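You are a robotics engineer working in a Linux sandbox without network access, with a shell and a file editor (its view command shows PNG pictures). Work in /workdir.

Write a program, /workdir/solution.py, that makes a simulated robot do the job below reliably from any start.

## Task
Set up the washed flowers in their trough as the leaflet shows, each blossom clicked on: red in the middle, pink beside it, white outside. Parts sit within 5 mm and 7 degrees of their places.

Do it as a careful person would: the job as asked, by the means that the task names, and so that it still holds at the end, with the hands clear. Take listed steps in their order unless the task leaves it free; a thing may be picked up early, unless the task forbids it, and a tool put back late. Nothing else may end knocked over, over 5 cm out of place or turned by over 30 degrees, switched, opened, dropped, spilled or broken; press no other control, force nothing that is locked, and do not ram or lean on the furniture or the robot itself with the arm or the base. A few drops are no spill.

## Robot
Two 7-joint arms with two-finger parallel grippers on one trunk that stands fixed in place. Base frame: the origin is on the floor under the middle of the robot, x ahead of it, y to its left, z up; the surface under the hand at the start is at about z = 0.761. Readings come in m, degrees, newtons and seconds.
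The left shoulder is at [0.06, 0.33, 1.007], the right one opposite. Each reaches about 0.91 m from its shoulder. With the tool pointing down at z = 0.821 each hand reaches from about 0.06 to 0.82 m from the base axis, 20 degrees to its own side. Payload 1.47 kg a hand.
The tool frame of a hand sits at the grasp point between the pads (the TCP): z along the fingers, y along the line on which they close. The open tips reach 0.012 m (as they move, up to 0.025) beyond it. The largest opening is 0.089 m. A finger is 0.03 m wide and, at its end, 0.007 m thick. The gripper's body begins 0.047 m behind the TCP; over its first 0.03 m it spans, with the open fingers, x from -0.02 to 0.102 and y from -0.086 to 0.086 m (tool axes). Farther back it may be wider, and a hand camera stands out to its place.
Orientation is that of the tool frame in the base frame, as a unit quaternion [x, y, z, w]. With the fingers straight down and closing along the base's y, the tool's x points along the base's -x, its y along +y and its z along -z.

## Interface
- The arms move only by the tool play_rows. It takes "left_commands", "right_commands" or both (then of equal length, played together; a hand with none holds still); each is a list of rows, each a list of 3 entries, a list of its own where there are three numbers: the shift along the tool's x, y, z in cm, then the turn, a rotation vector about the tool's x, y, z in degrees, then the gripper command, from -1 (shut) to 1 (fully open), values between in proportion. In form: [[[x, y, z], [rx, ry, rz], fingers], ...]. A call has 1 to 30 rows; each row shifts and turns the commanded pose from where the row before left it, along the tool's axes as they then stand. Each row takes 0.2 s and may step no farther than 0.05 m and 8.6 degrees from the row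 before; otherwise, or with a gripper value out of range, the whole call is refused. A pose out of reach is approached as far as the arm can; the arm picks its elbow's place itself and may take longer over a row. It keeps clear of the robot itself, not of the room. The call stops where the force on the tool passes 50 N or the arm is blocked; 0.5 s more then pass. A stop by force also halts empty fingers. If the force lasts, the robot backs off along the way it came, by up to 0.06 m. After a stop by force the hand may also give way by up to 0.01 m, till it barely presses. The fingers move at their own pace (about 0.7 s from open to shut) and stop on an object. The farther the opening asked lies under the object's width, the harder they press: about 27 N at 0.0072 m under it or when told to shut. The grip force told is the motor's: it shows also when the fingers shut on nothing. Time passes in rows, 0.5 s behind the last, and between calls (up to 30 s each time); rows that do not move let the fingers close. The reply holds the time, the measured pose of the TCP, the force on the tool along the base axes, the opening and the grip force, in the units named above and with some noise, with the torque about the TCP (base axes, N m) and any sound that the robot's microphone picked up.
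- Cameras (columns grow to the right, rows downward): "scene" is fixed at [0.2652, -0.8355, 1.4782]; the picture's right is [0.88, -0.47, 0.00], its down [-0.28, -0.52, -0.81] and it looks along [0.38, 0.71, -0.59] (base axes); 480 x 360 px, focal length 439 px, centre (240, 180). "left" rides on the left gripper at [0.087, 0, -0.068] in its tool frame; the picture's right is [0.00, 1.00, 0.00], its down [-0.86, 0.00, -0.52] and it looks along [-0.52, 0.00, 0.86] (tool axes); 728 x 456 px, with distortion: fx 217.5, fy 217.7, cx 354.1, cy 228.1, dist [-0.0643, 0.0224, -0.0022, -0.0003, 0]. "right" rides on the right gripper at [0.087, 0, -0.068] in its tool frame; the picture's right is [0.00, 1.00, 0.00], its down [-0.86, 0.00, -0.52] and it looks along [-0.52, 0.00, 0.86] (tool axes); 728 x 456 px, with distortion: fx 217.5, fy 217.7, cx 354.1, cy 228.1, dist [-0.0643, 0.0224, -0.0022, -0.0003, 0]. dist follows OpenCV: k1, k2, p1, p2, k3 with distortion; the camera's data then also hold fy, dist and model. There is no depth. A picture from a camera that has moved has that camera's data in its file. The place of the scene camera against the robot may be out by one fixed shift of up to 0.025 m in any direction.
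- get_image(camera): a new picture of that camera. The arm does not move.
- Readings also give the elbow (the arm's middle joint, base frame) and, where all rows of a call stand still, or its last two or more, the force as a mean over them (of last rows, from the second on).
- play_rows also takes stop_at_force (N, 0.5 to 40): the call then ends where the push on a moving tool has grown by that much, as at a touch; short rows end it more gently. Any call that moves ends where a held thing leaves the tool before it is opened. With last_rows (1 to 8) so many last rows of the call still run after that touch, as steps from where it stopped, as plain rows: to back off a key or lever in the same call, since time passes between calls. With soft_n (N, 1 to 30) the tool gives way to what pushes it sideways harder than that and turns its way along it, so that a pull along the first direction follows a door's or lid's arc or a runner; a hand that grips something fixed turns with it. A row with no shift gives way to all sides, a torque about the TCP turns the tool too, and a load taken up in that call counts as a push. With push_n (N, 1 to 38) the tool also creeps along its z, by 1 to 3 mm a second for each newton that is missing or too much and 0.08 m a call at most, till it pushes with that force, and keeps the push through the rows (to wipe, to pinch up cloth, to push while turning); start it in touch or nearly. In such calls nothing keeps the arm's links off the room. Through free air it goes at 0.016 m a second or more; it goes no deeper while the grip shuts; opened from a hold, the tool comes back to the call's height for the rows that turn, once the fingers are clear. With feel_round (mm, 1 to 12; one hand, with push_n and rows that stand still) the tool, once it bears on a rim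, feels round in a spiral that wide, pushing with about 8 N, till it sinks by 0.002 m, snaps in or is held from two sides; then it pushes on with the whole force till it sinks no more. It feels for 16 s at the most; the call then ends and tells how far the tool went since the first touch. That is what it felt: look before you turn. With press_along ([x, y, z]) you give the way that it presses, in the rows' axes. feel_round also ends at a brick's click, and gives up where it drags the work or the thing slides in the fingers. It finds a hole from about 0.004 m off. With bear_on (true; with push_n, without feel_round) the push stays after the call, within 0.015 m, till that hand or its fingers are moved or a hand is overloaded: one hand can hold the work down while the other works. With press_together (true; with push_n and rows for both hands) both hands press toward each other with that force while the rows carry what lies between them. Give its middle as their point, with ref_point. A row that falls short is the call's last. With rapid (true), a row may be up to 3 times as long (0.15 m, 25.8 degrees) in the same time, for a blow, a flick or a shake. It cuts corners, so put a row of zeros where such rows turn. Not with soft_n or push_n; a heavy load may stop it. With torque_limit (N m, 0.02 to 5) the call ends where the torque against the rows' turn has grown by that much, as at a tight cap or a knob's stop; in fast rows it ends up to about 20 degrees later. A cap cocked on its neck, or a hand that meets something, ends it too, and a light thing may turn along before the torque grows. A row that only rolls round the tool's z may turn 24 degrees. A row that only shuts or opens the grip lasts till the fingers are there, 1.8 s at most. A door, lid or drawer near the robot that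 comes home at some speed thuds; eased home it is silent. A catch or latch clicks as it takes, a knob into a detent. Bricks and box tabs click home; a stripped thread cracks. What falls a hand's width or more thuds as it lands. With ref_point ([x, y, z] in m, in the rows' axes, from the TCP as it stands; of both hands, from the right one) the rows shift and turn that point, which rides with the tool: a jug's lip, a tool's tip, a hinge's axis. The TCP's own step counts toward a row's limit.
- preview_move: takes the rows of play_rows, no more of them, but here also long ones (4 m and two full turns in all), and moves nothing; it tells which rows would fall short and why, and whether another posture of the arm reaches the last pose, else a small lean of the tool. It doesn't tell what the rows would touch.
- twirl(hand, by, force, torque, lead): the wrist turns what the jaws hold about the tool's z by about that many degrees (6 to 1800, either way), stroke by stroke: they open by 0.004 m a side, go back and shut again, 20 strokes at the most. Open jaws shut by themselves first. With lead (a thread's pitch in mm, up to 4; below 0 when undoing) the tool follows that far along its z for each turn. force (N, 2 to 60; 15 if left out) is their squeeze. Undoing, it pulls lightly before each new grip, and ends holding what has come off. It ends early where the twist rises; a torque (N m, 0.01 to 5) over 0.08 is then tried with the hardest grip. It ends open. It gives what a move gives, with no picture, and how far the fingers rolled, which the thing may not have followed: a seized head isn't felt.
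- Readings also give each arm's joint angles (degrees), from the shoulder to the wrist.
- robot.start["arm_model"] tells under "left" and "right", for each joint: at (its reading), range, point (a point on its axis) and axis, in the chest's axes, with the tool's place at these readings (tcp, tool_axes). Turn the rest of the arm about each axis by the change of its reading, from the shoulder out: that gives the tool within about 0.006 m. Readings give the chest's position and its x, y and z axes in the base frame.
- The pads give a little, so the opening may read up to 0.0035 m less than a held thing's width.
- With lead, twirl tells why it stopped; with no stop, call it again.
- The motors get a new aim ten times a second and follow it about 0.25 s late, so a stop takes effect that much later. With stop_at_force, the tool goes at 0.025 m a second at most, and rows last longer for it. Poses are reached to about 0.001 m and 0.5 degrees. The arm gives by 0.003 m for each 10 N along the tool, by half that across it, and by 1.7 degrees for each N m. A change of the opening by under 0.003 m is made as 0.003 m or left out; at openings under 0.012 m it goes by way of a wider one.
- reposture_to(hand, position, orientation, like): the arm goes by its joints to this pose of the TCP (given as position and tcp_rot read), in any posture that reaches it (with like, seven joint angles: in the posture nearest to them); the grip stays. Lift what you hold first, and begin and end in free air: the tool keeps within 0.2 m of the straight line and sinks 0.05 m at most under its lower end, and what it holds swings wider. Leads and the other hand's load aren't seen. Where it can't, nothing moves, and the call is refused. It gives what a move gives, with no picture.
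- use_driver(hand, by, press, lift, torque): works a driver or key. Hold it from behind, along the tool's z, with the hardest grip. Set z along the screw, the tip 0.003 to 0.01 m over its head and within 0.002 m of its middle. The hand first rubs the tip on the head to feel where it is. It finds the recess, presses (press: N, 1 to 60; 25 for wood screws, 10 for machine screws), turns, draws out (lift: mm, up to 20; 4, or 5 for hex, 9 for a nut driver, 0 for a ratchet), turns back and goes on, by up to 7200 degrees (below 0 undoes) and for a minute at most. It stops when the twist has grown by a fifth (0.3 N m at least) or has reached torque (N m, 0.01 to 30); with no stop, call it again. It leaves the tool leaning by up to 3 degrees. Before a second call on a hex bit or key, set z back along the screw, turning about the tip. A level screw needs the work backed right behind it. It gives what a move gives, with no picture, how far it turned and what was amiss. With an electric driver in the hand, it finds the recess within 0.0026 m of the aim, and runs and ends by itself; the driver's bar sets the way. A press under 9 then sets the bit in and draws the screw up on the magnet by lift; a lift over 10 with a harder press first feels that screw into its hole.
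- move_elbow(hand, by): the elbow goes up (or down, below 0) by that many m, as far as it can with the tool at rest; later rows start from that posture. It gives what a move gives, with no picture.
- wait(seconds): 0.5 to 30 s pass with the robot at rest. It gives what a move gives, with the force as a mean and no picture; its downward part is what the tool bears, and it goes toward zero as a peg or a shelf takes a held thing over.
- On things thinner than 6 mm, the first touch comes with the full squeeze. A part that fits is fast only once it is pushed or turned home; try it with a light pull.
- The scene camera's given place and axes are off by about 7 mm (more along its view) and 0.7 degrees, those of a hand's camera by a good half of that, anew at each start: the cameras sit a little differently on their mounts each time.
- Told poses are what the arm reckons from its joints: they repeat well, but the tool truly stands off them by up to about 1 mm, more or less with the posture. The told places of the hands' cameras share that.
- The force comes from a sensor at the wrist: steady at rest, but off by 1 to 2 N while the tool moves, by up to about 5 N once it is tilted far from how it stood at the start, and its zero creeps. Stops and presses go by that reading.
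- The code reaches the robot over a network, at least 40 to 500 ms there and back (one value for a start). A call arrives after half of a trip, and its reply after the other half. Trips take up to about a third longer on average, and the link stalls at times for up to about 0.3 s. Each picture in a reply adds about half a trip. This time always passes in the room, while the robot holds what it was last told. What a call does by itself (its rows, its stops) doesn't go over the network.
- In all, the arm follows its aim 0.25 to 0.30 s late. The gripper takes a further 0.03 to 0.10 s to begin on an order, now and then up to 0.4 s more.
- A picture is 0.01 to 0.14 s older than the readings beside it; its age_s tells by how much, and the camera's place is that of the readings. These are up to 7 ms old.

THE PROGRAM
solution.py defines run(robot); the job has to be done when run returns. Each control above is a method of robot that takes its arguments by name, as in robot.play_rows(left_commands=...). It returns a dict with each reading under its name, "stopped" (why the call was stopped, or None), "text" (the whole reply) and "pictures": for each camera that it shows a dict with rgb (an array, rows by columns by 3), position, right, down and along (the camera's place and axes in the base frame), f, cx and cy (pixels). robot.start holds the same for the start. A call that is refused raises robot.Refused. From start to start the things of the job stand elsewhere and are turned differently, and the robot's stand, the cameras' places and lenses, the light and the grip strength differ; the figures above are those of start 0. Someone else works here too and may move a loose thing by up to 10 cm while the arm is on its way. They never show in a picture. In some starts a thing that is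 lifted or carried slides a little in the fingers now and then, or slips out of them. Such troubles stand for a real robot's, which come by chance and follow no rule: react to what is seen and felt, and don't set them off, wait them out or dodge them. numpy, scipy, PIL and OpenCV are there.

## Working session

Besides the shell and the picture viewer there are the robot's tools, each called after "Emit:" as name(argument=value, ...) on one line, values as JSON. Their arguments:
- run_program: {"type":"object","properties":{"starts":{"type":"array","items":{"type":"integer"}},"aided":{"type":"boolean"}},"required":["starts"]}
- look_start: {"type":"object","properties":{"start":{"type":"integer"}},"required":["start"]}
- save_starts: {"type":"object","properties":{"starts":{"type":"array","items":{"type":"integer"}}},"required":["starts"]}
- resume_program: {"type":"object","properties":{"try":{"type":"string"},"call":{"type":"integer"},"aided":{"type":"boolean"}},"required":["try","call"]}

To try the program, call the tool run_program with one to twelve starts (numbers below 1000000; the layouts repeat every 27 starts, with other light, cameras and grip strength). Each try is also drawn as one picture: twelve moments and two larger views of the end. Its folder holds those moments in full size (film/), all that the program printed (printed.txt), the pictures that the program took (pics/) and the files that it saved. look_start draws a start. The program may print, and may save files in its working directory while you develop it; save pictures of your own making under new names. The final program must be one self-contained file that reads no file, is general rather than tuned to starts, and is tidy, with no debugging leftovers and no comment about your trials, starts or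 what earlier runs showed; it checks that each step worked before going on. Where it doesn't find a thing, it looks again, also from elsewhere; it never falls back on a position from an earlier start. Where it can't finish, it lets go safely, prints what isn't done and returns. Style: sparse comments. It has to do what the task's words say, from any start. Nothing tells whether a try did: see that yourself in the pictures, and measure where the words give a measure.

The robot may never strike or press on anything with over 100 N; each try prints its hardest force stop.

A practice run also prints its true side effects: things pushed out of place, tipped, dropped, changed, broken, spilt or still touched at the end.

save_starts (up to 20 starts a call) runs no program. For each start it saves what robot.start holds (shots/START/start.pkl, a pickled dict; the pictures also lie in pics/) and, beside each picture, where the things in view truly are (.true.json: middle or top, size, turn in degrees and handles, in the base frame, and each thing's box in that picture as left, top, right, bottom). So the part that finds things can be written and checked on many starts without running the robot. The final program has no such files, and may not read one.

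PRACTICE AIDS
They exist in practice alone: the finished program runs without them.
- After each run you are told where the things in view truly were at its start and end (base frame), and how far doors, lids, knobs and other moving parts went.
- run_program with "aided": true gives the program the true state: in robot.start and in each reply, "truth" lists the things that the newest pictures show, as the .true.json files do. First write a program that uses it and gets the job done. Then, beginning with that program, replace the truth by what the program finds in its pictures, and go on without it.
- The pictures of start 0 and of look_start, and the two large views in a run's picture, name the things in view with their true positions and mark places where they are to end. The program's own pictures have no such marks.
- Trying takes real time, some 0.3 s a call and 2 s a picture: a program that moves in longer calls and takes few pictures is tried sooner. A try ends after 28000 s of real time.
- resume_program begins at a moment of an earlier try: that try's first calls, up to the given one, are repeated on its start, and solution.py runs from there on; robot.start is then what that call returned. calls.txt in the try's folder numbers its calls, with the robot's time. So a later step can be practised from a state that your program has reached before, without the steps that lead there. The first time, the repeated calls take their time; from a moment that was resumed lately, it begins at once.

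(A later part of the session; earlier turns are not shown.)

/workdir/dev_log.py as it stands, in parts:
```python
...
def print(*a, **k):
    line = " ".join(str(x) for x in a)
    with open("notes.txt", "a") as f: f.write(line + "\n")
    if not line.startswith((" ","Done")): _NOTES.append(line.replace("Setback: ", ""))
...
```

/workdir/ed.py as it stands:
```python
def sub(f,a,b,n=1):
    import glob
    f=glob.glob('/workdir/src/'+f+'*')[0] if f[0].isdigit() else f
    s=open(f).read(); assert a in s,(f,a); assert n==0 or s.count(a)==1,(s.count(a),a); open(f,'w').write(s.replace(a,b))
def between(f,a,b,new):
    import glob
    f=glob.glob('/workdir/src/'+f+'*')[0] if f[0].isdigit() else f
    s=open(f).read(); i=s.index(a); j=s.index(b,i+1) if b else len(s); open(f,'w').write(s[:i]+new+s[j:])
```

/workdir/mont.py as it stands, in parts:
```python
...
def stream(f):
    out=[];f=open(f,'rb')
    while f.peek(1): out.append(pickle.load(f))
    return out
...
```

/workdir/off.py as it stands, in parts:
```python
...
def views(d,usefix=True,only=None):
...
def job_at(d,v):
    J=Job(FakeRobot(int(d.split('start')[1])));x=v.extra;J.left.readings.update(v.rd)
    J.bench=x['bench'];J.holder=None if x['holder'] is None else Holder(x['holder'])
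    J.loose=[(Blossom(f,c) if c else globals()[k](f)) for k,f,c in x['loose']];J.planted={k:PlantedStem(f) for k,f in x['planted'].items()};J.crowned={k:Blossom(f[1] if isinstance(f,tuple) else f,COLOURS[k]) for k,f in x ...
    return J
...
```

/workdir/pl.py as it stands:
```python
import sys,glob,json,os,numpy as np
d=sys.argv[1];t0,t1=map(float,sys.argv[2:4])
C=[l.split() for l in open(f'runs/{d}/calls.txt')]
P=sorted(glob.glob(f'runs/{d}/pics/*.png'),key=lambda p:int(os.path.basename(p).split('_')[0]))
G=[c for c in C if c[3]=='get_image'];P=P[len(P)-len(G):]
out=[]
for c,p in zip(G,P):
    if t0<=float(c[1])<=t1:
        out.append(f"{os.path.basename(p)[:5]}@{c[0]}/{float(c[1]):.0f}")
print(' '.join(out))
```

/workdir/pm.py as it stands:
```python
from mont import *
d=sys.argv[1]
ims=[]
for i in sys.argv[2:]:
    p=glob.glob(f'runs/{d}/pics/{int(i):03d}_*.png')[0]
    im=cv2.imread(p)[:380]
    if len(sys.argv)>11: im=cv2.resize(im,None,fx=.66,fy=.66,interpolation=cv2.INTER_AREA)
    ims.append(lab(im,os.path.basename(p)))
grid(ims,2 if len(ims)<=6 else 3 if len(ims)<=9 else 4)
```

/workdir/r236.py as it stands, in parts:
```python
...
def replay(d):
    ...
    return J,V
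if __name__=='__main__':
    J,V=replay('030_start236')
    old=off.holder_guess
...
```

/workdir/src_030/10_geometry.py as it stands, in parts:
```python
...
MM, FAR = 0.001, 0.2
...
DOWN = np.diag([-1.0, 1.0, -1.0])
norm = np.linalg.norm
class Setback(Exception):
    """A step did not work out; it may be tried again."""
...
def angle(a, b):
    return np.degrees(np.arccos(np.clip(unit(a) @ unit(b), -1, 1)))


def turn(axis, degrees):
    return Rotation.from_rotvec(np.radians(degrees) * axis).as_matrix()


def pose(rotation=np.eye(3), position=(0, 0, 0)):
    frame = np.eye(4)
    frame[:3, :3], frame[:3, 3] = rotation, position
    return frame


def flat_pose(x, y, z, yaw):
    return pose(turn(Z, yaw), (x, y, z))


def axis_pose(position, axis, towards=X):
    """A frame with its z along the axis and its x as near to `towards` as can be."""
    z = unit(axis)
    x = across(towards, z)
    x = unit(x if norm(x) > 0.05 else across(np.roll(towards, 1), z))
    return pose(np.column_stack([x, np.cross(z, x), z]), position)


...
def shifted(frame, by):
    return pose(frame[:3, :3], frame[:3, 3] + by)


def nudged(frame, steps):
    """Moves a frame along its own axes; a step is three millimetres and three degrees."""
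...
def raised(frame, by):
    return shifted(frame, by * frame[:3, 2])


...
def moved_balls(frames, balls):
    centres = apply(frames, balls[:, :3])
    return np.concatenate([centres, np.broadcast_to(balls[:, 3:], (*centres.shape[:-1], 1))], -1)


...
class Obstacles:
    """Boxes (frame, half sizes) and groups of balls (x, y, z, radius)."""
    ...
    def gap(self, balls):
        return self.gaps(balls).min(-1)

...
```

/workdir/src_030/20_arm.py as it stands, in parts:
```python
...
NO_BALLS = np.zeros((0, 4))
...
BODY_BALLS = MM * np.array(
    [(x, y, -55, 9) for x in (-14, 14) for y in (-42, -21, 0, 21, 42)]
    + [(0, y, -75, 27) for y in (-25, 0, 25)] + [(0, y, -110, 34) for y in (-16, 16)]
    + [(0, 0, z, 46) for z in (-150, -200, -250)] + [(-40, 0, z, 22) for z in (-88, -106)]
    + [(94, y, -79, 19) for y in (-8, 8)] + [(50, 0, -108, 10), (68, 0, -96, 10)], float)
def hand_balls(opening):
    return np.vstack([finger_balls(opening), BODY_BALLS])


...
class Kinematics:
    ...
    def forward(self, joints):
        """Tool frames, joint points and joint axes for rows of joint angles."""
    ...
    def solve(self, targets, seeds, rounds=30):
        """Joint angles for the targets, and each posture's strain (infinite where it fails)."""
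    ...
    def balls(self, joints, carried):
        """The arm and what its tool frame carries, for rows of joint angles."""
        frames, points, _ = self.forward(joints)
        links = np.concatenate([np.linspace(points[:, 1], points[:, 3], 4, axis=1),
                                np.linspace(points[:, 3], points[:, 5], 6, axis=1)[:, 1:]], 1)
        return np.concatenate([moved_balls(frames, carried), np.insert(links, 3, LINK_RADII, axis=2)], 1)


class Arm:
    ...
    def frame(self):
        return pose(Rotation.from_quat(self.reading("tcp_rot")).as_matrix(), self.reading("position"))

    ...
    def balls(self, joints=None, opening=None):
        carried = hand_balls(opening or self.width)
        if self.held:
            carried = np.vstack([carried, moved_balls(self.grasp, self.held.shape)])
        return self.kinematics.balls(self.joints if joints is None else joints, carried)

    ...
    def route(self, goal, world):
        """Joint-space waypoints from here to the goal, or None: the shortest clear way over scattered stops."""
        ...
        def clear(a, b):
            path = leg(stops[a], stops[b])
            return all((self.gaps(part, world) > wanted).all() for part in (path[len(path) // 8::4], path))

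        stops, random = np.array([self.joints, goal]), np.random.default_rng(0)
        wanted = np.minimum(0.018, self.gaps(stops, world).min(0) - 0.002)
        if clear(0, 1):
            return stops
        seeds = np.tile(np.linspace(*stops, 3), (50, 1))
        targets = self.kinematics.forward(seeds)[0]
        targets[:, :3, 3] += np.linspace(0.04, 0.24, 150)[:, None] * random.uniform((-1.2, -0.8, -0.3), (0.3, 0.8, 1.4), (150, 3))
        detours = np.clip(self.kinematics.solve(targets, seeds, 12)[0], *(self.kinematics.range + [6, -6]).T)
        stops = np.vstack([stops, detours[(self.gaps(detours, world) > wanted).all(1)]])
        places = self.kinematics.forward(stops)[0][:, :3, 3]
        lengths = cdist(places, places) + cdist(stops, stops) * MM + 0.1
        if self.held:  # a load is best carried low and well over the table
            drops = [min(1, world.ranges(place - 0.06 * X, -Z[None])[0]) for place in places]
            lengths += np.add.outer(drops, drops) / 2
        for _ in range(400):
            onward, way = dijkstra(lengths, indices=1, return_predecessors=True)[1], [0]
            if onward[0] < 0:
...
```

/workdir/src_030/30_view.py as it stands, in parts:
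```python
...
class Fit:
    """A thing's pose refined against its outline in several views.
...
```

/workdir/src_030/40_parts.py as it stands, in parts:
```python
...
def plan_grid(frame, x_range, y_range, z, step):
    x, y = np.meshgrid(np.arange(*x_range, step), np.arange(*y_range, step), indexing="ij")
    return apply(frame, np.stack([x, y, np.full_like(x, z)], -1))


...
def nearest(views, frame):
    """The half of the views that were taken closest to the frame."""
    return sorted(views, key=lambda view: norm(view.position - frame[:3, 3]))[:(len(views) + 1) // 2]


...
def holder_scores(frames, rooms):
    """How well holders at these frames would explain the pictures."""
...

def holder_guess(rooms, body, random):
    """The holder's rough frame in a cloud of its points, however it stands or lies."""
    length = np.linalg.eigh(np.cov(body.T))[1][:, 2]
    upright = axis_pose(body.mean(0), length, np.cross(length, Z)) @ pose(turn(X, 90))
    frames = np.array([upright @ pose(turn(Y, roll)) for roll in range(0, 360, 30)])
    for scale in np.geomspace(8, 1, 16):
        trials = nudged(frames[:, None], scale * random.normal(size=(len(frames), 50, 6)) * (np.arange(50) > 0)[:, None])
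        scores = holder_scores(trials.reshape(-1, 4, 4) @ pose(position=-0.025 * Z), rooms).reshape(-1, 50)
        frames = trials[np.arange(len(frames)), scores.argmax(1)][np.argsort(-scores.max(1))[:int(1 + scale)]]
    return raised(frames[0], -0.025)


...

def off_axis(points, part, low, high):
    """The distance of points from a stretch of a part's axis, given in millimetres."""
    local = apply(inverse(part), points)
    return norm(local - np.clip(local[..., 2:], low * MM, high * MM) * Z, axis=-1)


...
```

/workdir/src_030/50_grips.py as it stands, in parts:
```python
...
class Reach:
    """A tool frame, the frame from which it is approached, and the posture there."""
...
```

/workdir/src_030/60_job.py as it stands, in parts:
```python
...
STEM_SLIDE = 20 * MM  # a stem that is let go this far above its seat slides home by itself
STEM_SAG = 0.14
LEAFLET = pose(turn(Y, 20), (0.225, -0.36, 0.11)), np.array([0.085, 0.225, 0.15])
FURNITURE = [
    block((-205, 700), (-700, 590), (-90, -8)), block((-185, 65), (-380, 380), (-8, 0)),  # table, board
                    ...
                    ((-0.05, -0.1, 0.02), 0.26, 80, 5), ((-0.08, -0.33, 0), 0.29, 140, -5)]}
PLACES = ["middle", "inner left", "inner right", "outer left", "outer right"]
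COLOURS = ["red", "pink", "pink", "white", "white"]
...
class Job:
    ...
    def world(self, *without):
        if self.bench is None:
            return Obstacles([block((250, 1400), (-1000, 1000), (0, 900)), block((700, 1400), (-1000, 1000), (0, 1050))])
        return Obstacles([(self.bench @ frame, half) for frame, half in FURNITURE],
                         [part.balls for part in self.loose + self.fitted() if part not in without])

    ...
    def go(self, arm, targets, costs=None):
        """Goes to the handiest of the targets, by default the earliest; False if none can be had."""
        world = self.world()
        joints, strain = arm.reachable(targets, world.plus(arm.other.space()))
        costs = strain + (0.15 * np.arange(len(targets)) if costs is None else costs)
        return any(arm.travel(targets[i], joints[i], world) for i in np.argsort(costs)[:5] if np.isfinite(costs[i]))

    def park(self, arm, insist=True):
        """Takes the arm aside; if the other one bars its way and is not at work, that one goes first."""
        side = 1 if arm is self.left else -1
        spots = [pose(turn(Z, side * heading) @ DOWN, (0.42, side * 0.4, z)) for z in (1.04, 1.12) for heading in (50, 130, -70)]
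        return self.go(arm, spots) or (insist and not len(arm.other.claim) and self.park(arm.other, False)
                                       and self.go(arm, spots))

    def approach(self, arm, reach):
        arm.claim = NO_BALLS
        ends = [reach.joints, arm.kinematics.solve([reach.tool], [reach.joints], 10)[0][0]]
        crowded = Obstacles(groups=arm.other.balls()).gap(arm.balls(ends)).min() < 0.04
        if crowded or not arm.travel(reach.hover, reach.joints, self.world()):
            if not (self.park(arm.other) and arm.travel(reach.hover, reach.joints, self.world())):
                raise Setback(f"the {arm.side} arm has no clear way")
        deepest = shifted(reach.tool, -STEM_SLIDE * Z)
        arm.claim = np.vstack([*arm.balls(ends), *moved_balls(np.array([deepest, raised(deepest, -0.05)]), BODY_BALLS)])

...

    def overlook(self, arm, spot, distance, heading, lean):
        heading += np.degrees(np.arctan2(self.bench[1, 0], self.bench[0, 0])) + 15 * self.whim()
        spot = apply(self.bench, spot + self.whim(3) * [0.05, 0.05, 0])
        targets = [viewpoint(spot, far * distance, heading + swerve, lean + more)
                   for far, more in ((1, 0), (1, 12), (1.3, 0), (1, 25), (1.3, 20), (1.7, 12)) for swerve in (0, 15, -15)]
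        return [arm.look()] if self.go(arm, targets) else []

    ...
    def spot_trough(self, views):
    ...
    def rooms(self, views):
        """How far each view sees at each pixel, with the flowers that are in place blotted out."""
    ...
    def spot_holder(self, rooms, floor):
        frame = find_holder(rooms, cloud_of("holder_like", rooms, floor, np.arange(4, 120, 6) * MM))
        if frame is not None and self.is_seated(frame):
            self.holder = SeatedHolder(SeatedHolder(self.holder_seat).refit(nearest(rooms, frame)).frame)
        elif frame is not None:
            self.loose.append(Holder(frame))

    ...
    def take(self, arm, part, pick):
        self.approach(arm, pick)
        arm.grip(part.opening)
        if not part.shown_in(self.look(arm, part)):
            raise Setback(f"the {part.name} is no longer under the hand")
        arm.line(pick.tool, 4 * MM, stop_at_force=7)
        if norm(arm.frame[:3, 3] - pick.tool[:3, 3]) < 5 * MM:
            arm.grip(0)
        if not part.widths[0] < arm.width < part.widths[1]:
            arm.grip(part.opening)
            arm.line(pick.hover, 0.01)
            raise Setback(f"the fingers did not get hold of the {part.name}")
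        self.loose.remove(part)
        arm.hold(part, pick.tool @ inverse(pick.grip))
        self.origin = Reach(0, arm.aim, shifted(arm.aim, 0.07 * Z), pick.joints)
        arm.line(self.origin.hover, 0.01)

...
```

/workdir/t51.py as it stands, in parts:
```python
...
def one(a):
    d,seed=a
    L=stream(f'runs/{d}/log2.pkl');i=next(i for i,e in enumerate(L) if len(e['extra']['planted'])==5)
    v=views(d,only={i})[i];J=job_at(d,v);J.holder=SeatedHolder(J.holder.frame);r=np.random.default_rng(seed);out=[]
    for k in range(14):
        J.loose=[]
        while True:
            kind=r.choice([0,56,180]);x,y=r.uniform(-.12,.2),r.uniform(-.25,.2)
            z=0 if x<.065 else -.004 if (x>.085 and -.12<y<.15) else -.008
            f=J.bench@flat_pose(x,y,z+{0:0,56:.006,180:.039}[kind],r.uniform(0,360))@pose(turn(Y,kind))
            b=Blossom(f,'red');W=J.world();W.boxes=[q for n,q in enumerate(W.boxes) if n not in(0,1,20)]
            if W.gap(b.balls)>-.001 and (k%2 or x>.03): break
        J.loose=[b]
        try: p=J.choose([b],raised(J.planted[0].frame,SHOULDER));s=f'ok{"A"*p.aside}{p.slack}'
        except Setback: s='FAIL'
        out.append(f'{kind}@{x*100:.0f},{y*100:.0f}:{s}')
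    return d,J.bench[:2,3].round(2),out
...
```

View /workdir/v/a.png

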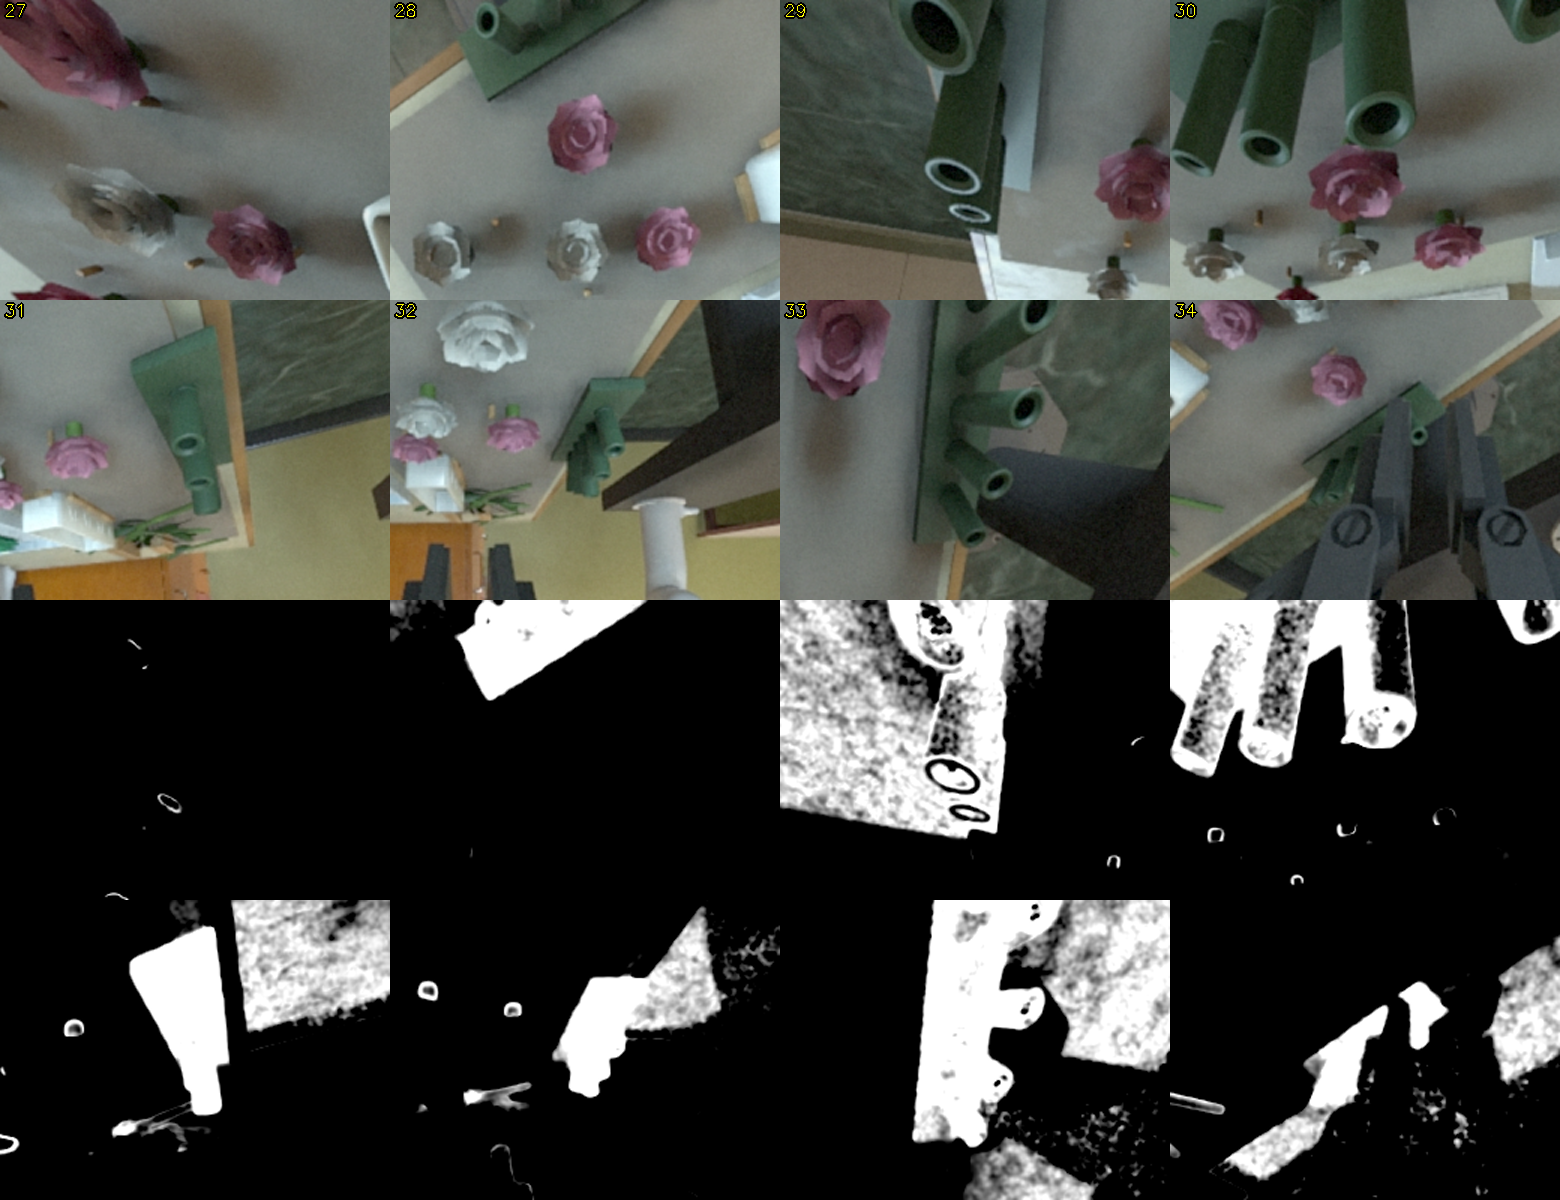

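```bash
cd /workdir && cat > e2.py <<'EOF'
from ed import *
between('40','def holder_guess(rooms, body, random):','def off_axis(','''def holder_guesses(rooms, body, level, random):
    """Rough frames of the holder in a cloud of its points: one standing at that level, one lying anyhow."""
    middle, length = body.mean(0), np.linalg.eigh(np.cov(body.T))[1][:, 2]
    standing = [flat_pose(*middle[:2], level + 0.025, yaw) for yaw in range(0, 180, 15)]
    lying = [axis_pose(middle, length, np.cross(length, Z)) @ pose(turn(X, 90) @ turn(Y, roll)) for roll in range(0, 360, 30)]
    for frames, freedom in ((np.array(standing), [1, 1, 0.1, 0, 0, 1]), (np.array(lying), 1)):
        for scale in np.geomspace(8, 1, 16):
            steps = scale * random.normal(size=(len(frames), 50, 6)) * freedom * (np.arange(50) > 0)[:, None]
            trials = nudged(frames[:, None], steps)
            scores = holder_scores(trials.reshape(-1, 4, 4) @ pose(position=-0.025 * Z), rooms).reshape(-1, 50)
            frames = trials[np.arange(len(frames)), scores.argmax(1)][np.argsort(-scores.max(1))[:int(1 + scale)]]
        yield raised(frames[0], -0.025)


def find_holder(rooms, cloud, level):
    """Tries the densest parts of the cloud in turn; None if none of them is the holder."""
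    random = np.random.default_rng(0)
    cloud = random.permutation(cloud)[:2000]
    for _ in range(12):
        close = cdist(cloud, cloud) < 0.09
        if close.sum(1).max(initial=0) < 30:
            break
        body = close[close.sum(1).argmax()]
        fit = max((Fit(guess, holder_outline, nearest(rooms, guess), "dark", [4] * 6, 0.025)
                   for guess in holder_guesses(rooms, cloud[body], level, random)), key=lambda fit: fit.support)
        if fit.support > 0.45:
            return fit.frame
        cloud = cloud[~body]
    return None


''')
sub('60','np.arange(4, 120, 6) * MM))','np.arange(4, 120, 6) * MM), self.bench[2, 3])')
EOF
python e2.py; cat > t52.py <<'EOF'
from r236 import *
from multiprocessing import Pool
import os
F0=off.Fit;S=[]
class F1(F0):
    def __init__(s,g,o,*a,**k):
        F0.__init__(s,g,o,*a,**k)
        if o is holder_outline: S.append(round(float(s.support),2))
off.Fit=F1
def find(J,W):
    J.holder=None;J.spot_trough(W);J.loose=[];S.clear();J.spot_holder(J.rooms(W),plan_grid(J.bench,(-.3,.3),(-.56,.58),0,4*MM))
    return (J.loose+[J.holder])[0]
def one(d):
    if d=='236':
        J,V=replay('030_start236');out=[]
        for W in [[v for v in V[1:20] if v.opening<.015]]+[V[k:k+15] for k in range(20,110,15)]:
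            h=find(J,W);out.append(f'{h and h.frame[:3,3]*1e3} {h and angle(h.frame[:3,2],Z).round(1)} {S}')
        return '\n'.join(out)
    L=stream(f'runs/{d}/log2.pkl');g=[i for i,e in enumerate(L[:20]) if e['tag'][0]=='overlook']
    V=views(d,only=set(g)|{20});W=[V[i] for i in g];J=job_at(d,W[-1]);h=find(J,W)
    old=[p for p in job_at(d,V[20]).loose if p.name=='holder']
    return f"{d[9:]} {h and old and round(norm(h.frame[:3,3]-old[0].frame[:3,3])*1e3,1)} {S};"
if __name__=='__main__':
    D=[d for d in sorted(os.listdir('runs')) if d[:3] in('020','023','028','029') and os.path.exists(f'runs/{d}/log2.pkl')]
    R=Pool(2).map(one,['236']+D,1);print(R[0]);print(*R[1:])
EOF
time timeout 570 python t52.py
```

```text
[ 407.51 -215.08  764.83] 0.4 [0.16, 0.28, 0.67, 0.29]
[ 407.63 -214.95  764.54] 0.3 [0.15, 0.17, 0.7, 0.37]
[ 407.76 -214.92  764.61] 0.4 [0.19, 0.17, 0.7, 0.7]
[ 407.92 -215.13  764.54] 0.4 [0.15, 0.19, 0.66, 0.36]
[ 407.81 -215.41  764.21] 0.0 [0.2, 0.15, 0.22, 0.3, 0.2, 0.24, 0.21, 0.18, 0.2, 0.18, 0.73, 0.25]
[ 407.41 -214.57  764.29] 0.5 [0.25, 0.19, 0.73, 0.28]
[ 407.77 -215.29  764.58] 0.2 [0.21, 0.24, 0.7, 0.72]
137 0.1 [0.71, 0.69]; 146 0.3 [0.8, 0.73]; 155 0.0 [0.64, 0.63]; 157 0.2 [0.74, 0.71]; 159 0.0 [0.85, 0.82]; 160 0.1 [0.3, 0.39, 0.71, 0.73]; 163 0.1 [0.82, 0.81]; 165 0.1 [0.79, 0.78]; 166 0.2 [0.68, 0.65]; 167 0.2 [0.21, 0.24, 0.77, 0.74]; 168 0.0 [0.88, 0.87]; 178 0.1 [0.82, 0.79]; 189 0.3 [0.65, 0.66]; 196 0.6 [0.51, 0.55]; 197 0.1 [0.74, 0.71]; 198 0.0 [0.79, 0.8]; 199 0.0 [0.81, 0.81]; 201 0.1 [0.2, 0.21, 0.73, 0.7]; 202 0.1 [0.71, 0.72]; 203 0.1 [0.85, 0.87]; 204 0.4 [0.8, 0.78]; 206 0.1 [0.77, 0.73]; 207 0.4 [0.19, 0.29, 0.29, 0.32, 0.69, 0.65]; 208 0.0 [0.2, 0.27, 0.71, 0.7]; 211 0.0 [0.27, 0.34, 0.74, 0.73]; 212 0.1 [0.77, 0.72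]; 214 0.2 [0.83, 0.81]; 215 0.2 [0.79, 0.78]; 217 0.1 [0.59, 0.6]; 218 0.1 [0.69, 0.61]; 221 0.2 [0.19, 0.27, 0.73, 0.69]; 222 0.0 [0.85, 0.85]; 223 0.4 [0.22, 0.22, 0.64, 0.65]; 224 0.5 [0.16, 0.24, 0.62, 0.57]; 225 0.1 [0.76, 0.75]; 226 0.1 [0.79, 0.79]; 227 0.1 [0.68, 0.63]; 228 0.2 [0.72, 0.72]; 229 0.1 [0.79, 0.74]; 230 0.1 [0.19, 0.25, 0.86, 0.86]; 231 0.1 [0.8, 0.78]; 232 0.0 [0.71, 0.69];
real	1m13.374s
user	2m22.287s
sys	0m1.005s
```

```bash
cd /workdir && for s in 238 242; do ls runs/030_start$s/film | tr '\n' ' '; echo; done; python pl.py 030_start238 230 480; awk '$2>250 && $2<400 {printf "%s@%s:%s ", $1,$2,substr($4,1,4)}' runs/030_start238/calls.txt; echo; python pl.py 030_start242 740 900; cat res.py
```

```text
00_0s.png 01_43s.png 02_92s.png 03_137s.png 04_216s.png 05_314s.png 06_399s.png 07_553s.png 08_768s.png 09_953s.png 10_1123s.png 11_1247s.png 
00_0s.png 01_40s.png 02_65s.png 03_113s.png 04_166s.png 05_209s.png 06_305s.png 07_384s.png 08_544s.png 09_752s.png 10_840s.png 11_965s.png 
133_r@108/234 136_l@111/239 144_l@118/253 145_r@119/253 151_r@124/275 155_r@127/280 158_r@130/286 183_l@152/338 185_l@154/342 188_l@157/345 190_l@159/347 192_l@161/349 195_l@163/355 197_l@165/357 201_r@169/368 203_r@171/370 205_r@173/373 208_r@175/375 211_r@178/380 213_r@180/382 216_r@183/386 219_r@186/389 224_r@190/404 227_r@193/412 229_r@195/417 236_r@201/433 239_l@204/438 242_l@206/444 244_l@208/447 251_l@215/461 252_r@216/461 256_r@219/472 259_l@222/479
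116@251.0:play 117@252.8:play 118@252.9:get_ 119@253.0:get_ 120@264.4:play 121@266.5:repo 122@273.8:play 123@274.6:play 124@274.7:get_ 125@276.0:play 126@279.8:play 127@279.9:get_ 128@281.5:play 129@285.7:play 130@285.8:get_ 131@289.1:play 132@290.3:play 133@293.3:play 134@294.5:play 135@295.4:play 136@296.2:play 137@297.2:play 138@298.0:play 139@298.8:play 140@300.4:play 141@306.9:play 142@313.8:play 143@316.9:play 144@318.4:repo 145@321.0:play 146@324.4:play 147@325.6:play 148@327.4:play 149@329.4:play 150@334.5:repo 151@338.0:repo 152@338.1:get_ 153@342.0:play 154@342.1:get_ 155@343.7:play 156@345.1:repo 157@345.1:get_ 158@347.3:repo 159@347.3:get_ 160@348.9:repo 161@349.0:get_ 162@354.8:repo 163@354.8:get_ 164@357.2:repo 165@357.2:get_ 166@364.2:repo 167@365.4:play 168@368.1:repo 169@368.2:get_ 170@370.0:repo 171@370.1:get_ 172@372.9:repo 173@373.0:get_ 174@375.0:repo 175@375.1:get_ 176@377.6:repo 177@379.9:repo 178@379.9:get_ 179@382.3:repo 180@382.4:get_ 181@384.7:repo 182@385.6:play 183@385.7:get_ 184@386.7:play 185@389.1:repo 186@389.1:get_ 187@398.7:play 
386_l@338/762 389_l@341/772 406_l@357/811 408_l@359/816 410_l@361/820 412_l@363/823 414_l@365/825 416_l@367/831 419_l@370/834 425_r@375/845 427_r@377/848 429_r@379/852 431_r@381/853 434_r@384/858 436_r@386/860 439_r@389/865 442_r@392/869 446_r@396/878 448_r@398/882 452_r@401/888
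# res.py RUN CALL [RUN CALL ...]: builds solution.py that restores the job's state at that call
import sys,glob,pickle,base64
from mont import stream
S=[]
for d,call in zip(sys.argv[1::2],sys.argv[2::2]):
    S.append([c['state'] for c in stream(f'runs/{d}/calls.pkl') if c['state']['call']==int(call)][0])
src=''.join(open(f).read() for f in sorted(glob.glob('src/*.py')))+open('dev_log.py').read()
src+=f'''
import base64 as _b
_S=_pickle.loads(_b.b64decode({base64.b64encode(pickle.dumps(S))!r}))
def _restore(J, r, robot):
    x=min(_S,key=lambda s:abs(s['readings']['clock']-robot.start['clock'])+100*norm(np.subtract(s['readings']['left_position'],robot.start['left_position'])))
    J.bench=x['bench'];J.oriented=True;J.holder=None if x['holder'] is None else SeatedHolder(x['holder'])
    J.loose=[(Blossom(f,c) if c else globals()[k](f)) for k,f,c in x['loose']];J.planted={{k:PlantedStem(f) for k,f in x['planted'].items()}};J.crowned={{k:Blossom(f[1],COLOURS[k]) for k,f in x['crowned'].items()}}
    for a in J.arms:
        s=x['arms'][a.side];a.lens_fix=s['lens_fix'];a.tint=s['tint'];a.mounts=list(s['mounts']);a.opening=s['opening']
_wrap(Job,"__init__",_restore)
'''
open('solution.py','w').write(src)
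```

```bash
cd /workdir && awk '$2>735 && $2<815 {printf "%s@%s:%s ", $1,$2,substr($4,1,4)}' runs/030_start242/calls.txt; cat > solution.py <<'EOF'
def run(robot):
    s = robot.start
    print(s["text"][:1500])
    print(s.get("stopped"))
EOF
```

```text
330@738.7:play 331@741.7:repo 332@749.1:play 333@752.0:play 334@756.0:repo 335@759.6:play 336@761.0:repo 337@762.1:play 338@762.2:get_ 339@769.9:play 340@771.9:play 341@772.0:get_ 342@773.0:play 343@774.5:play 344@778.4:play 345@780.5:play 346@781.5:play 347@782.8:play 348@784.6:play 349@786.3:play 350@791.3:play 351@794.3:play 352@799.6:play 353@802.1:repo 354@803.4:play 355@810.3:play 356@811.2:play 357@811.3:get_ 
```

Emit:
resume_program(try="030_start238", call=134)

```text
start 238: the program ran to its end; ended at 295 s after 0 calls; force stops 0; side effects: posy stem4 is still touched; picture: runs/032_start238/film.png
truly, at the start (base frame, m): stem holder middle [0.496, -0.05, 0.803], turned 103.0 degrees; leafy stem middle [0.551, 0.169, 0.778], turned -67.0 degrees; leafy stem middle [0.46, 0.152, 0.773], turned 124.0 degrees; leafy stem middle [0.656, 0.146, 0.777], turned -58.0 degrees; leafy stem middle [0.562, 0.098, 0.778], turned -39.0 degrees; leafy stem middle [0.466, 0.292, 0.776], turned 57.0 degrees; white blossom middle [0.668, -0.264, 0.784], turned -86.0 degrees; pink blossom middle [0.601, -0.235, 0.784], turned -16.0 degrees; red blossom middle [0.701, -0.37, 0.784], turned 149.0 degrees; pink blossom middle [0.662, -0.185, 0.784], turned -86.0 degrees; white blossom middle [0.506, -0.298, 0.784], turned -118.0 degrees; flower board middle [0.585, -0.02, 0.776], turned -86.0 degrees; flower trough middle [0.645, -0.015, 0.788], turned -86.0 degrees
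truly, at the end (base frame, m): stem holder middle [0.645, -0.017, 0.809], turned 94.0 degrees; leafy stem middle [0.556, 0.159, 0.778], turned -68.0 degrees; leafy stem middle [0.645, -0.017, 0.887], turned 76.0 degrees; leafy stem middle [0.656, 0.146, 0.777], turned -59.0 degrees; leafy stem middle [0.562, 0.098, 0.778], turned -39.0 degrees; leafy stem middle [0.468, 0.29, 0.846], turned 57.0 degrees; white blossom middle [0.668, -0.264, 0.784], turned -86.0 degrees; pink blossom middle [0.601, -0.235, 0.784], turned -16.0 degrees; red blossom middle [0.701, -0.37, 0.784], turned 149.0 degrees; pink blossom middle [0.662, -0.185, 0.784], turned -86.0 degrees; white blossom middle [0.506, -0.298, 0.784], turned -118.0 degrees; flower board middle [0.585, -0.02, 0.776], turned -86.0 degrees; flower trough middle [0.645, -0.016, 0.788], turned -86.0 degrees
clock: 294.5
left_position: [0.4198, 0.4001, 1.0407]
left_tcp_rot: [-0.423, 0.906, -0.001, 0.0]
left_contact_force: [0.8, -0.2, -0.3]
left_ft_torque: [0.02, 0.11, 0.0]
left_width: 0.0136
left_finger_force: 0.0
left_joint angles: [-10.2, -21.9, -0.8, 126.4, -0.1, 75.4, -140.9]
left_elbow: [-0.0002, 0.3199, 1.2981]
right_position: [0.3956, 0.3263, 0.8498]
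right_tcp_rot: [0.96, -0.243, 0.112, -0.087]
right_contact_force: [-0.2, 0.4, 0.0]
right_ft_torque: [-0.05, -0.01, -0.01]
right_width: 0.0076
right_finger_force: 28.0
right_joint angles: [73.4, 53.9, -13.7, 60.9, 0.0, 53.8, 94.9]
right_elbow: [0.148, -0.078, 1.1382]
right hand out of reach, approached as far as the arm can: row 2 (row 2: the arm would meet the other arm; short by 0.004 m and 1.0 degrees)
right joints allow a turn about the tool's z of: [0.0, 0.0]
chest position: [0.0001, -0.0, 1.0072]
chest axes: [[1.0, 0.0, 0.0], [0.0, 1.0, 0.0], [0.0, 0.0, 1.0]]
None
```

Emit:
resume_program(try="030_start242", call=350)

```text
start 242: the program ran to its end; ended at 791 s after 0 calls; force stops 0; side effects: none; picture: runs/033_start242/film.png
truly, at the start (base frame, m): stem holder middle [0.45, -0.1, 0.812], turned -107.0 degrees; leafy stem middle [0.443, 0.251, 0.787], turned 130.0 degrees; leafy stem middle [0.45, 0.08, 0.787], turned 140.0 degrees; leafy stem middle [0.632, 0.102, 0.784], turned -76.0 degrees; leafy stem middle [0.589, 0.287, 0.854], turned 130.0 degrees; leafy stem middle [0.408, 0.133, 0.782], turned -78.0 degrees; white blossom middle [0.638, -0.335, 0.793], turned 66.0 degrees; pink blossom middle [0.429, -0.285, 0.793], turned 131.0 degrees; red blossom middle [0.599, -0.417, 0.793], turned -170.0 degrees; pink blossom middle [0.549, -0.24, 0.793], turned 108.0 degrees; white blossom middle [0.522, -0.386, 0.793], turned -50.0 degrees; flower board middle [0.529, -0.066, 0.785], turned -87.0 degrees; flower trough middle [0.589, -0.063, 0.797], turned -87.0 degrees
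truly, at the end (base frame, m): stem holder middle [0.588, -0.064, 0.818], turned -87.0 degrees; leafy stem middle [0.59, -0.108, 0.885], turned 86.0 degrees; leafy stem middle [0.585, -0.02, 0.885], turned -80.0 degrees; leafy stem middle [0.592, -0.15, 0.872], turned 74.0 degrees; leafy stem middle [0.588, -0.064, 0.896], turned 97.0 degrees; leafy stem middle [0.583, 0.022, 0.872], turned -11.0 degrees; white blossom middle [0.581, 0.058, 0.953], turned 83.0 degrees; pink blossom middle [0.59, -0.129, 0.972], turned 136.0 degrees; red blossom middle [0.588, -0.064, 0.985], turned -135.0 degrees; pink blossom middle [0.583, 0.0, 0.972], turned 65.0 degrees; white blossom middle [0.522, -0.386, 0.793], turned -50.0 degrees; flower board middle [0.529, -0.066, 0.785], turned -87.0 degrees; flower trough middle [0.589, -0.063, 0.797], turned -87.0 degrees; microfibre cloth middle [0.818, -0.002, 0.781], its own corners [[0.759, 0.059, 0.774], [0.757, 0.049, 0.78], [0.749, 0.047, 0.786], [0.764, 0.059, 0.791]], 28% lying open; tray middle [0.856, -0.033, 0.779], turned -87.0 degrees; spray head middle [0.966, 0.034, 0.896], turned -175.0 degrees
truly, parts that move: tall wardrobe door turns from 0 (shut) to 100 (open) degrees: 0 at the start, 0 to 0 on the way, 0 at the end
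clock: 791.3
left_position: [0.4788, 0.0287, 0.9383]
left_tcp_rot: [0.623, 0.372, 0.534, 0.434]
left_contact_force: [0.1, -1.3, -0.7]
left_ft_torque: [-0.02, -0.17, 0.14]
left_width: 0.0176
left_finger_force: 0.0
left_joint angles: [52.9, 5.3, 0.0, 148.0, -130.9, 68.6, -129.9]
left_elbow: [0.108, 0.2668, 1.2941]
right_position: [0.5743, -0.0787, 1.0895]
right_tcp_rot: [0.968, -0.181, -0.015, 0.171]
right_contact_force: [0.4, -0.2, -0.6]
right_ft_torque: [-0.03, 0.08, 0.0]
right_width: 0.03
right_finger_force: 0.1
right_joint angles: [35.0, 47.7, -9.0, 25.8, -8.7, 120.4, 45.7]
right_elbow: [0.271, -0.192, 1.166]
right hand out of reach, approached as far as the arm can: row 17 (row 17: the arm is stretched; short by 0.014 m and 6.0 degrees)
right joints allow a turn about the tool's z of: [130.0, -220.0]
chest position: [-0.0, -0.0, 1.0071]
chest axes: [[1.0, 0.0, 0.0], [0.0, 1.0, 0.0], [0.0, 0.0, 1.0]]
None
```

```bash
cd /workdir && python pm.py 030_start242 386 389; ls runs/030_start242/pics | grep -E "^(38|39|40)" | tr '\n' ' '; python - <<'EOF'
import glob,re,collections
from mont import stream
C=collections.Counter()
for p in sorted(glob.glob('runs/02[0389]_*/calls.pkl')):
    for c in stream(p):
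        t=c.get('reply',{}).get('text','')
        m=re.findall(r'row \d+: ([^;]*); short by ([\d.]+) m and ([\d.]+)',t)
        if m:
            w=max(m,key=lambda x:float(x[1]));C[w[0][:60]]+=1
            if float(w[1])>.004 or float(w[2])>4: print(p[5:17],c['state']['call'],w)
print(C)
EOF
```

```text
386_left.json 386_left.png 389_left.json 389_left.png 406_left.json 406_left.png 408_left.json 408_left.png 023_start197 344 ('the arm is stretched', '0.005', '0.0')
Counter({'the arm is stretched': 1})
```

```bash
cd /workdir && cat > e3.py <<'EOF'
from ed import *
between('60','    def park(self, arm, insist=True):','        deepest = shifted','''    def park(self, arm, insist=True, shunned=Obstacles()):
        """Takes the arm aside; if the other one bars its way and is not at work, that one goes first."""
        side = 1 if arm is self.left else -1
        spots = np.array([pose(turn(Z, side * heading) @ DOWN, (x, side * y, z))
                          for x, y, z in PARKING for heading in (50, 130, -70)])
        costs = 0.15 * np.arange(len(spots)) + 60 * np.maximum(0, 0.08 - shunned.gap(moved_balls(spots, hand_balls(arm.width))))
        return self.go(arm, spots, costs) or (insist and not len(arm.other.claim) and self.park(arm.other, False)
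                                              and self.go(arm, spots, costs))

    def approach(self, arm, reach):
        arm.claim = NO_BALLS
        down, lifted = arm.kinematics.solve([reach.tool, shifted(reach.tool, LIFT * Z)], [reach.joints] * 2, 10)[0]
        needed = Obstacles(groups=arm.balls([reach.joints, down, lifted]))
        if needed.gap(arm.other.balls()[0]) < 0.04 or not arm.travel(reach.hover, reach.joints, self.world()):
            if not (self.park(arm.other, shunned=needed) and arm.travel(reach.hover, reach.joints, self.world())):
                raise Setback(f"the {arm.side} arm has no clear way")
''')
sub('60','''        arm.claim = np.vstack([*arm.balls(ends), *moved_balls(np.array([deepest, raised(deepest, -0.05)]), BODY_BALLS)])''',
'''        arm.claim = np.vstack([*arm.balls([reach.joints, down]),
                               *moved_balls(np.array([deepest, raised(deepest, -0.05)]), BODY_BALLS)])''')
sub('60','shifted(arm.aim, 0.07 * Z)','shifted(arm.aim, LIFT * Z)')
sub('60','STEM_SAG = 0.14\n','STEM_SAG = 0.14\nLIFT = 0.07\n')
sub('60','PLACES = [','PARKING = [(0.42, 0.4, 1.04), (0.42, 0.4, 1.12), (0.33, 0.48, 1.18)]\nPLACES = [')
sub('20','''        stops = np.vstack([stops, detours[''','''        detours[:, 3] = np.maximum(detours[:, 3], 45)  # keeps the elbow bent
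        stops = np.vstack([stops, detours[''')
EOF
python e3.py; cat > t53.py <<'EOF'
from off import *
import off
d='028_start211'
L=stream(f'runs/{d}/log2.pkl');v=views(d,only={45})[45];J=job_at(d,v)
J.left.readings.update({'left_joint angles':[-10.2,-21.9,-.8,126.4,-.1,75.4,-140.9],'right_joint angles':[73.4,53.9,-13.7,60.9,0,53.8,94.9],'left_width':.0136,'right_width':.0076})
print(J.bench[:3,3],'model gap at the stop',Obstacles(groups=J.left.balls()).gap(J.right.balls())*1e3)
q=J.right.joints;T=shifted(J.right.kinematics.forward(q)[0][0],-.07*Z);H=raised(T,-.05);qh=J.right.kinematics.solve([H],[q])[0][0]
print('at hover',Obstacles(groups=J.left.balls()).gap(J.right.balls(qh))*1e3)
J.left.readings['right_joint angles']=[10,-22,0,126,0,75,-40]
def travel(s,t,j,w):
    r=s.route(j,w);print(s.side,t[:3,3],j,r is not None and len(r))
    if r is not None: s.readings[s.side+'_joint angles']=j
    return r is not None
Arm.travel=travel
J.approach(J.right,Reach(0,T,H,qh));print('now',Obstacles(groups=J.left.balls()).gap(J.right.balls(q))*1e3)
EOF
python t53.py
```

```text
[ 0.64 -0.02  0.76] model gap at the stop [-13.44]
at hover [10.05]
left [0.33 0.48 1.18] [  -2.24  -29.8   -16.99  107.61   -8.5   100.98 -148.75] 2
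right [0.38 0.32 0.83] [ 74.93  52.55 -13.92  67.08  -0.34  49.23  96.21] 2
now [84.98]
```

```bash
cd /workdir && cat src/*.py > solution.py; python lint.py | grep -v "undefined top"; cp solution.py final_034.py; rm -rf src_034; cp -r src src_034; diff final_030.py solution.py | grep -c '^[<>]'
```

```text
unused []
long [] 1952
[]
56
```

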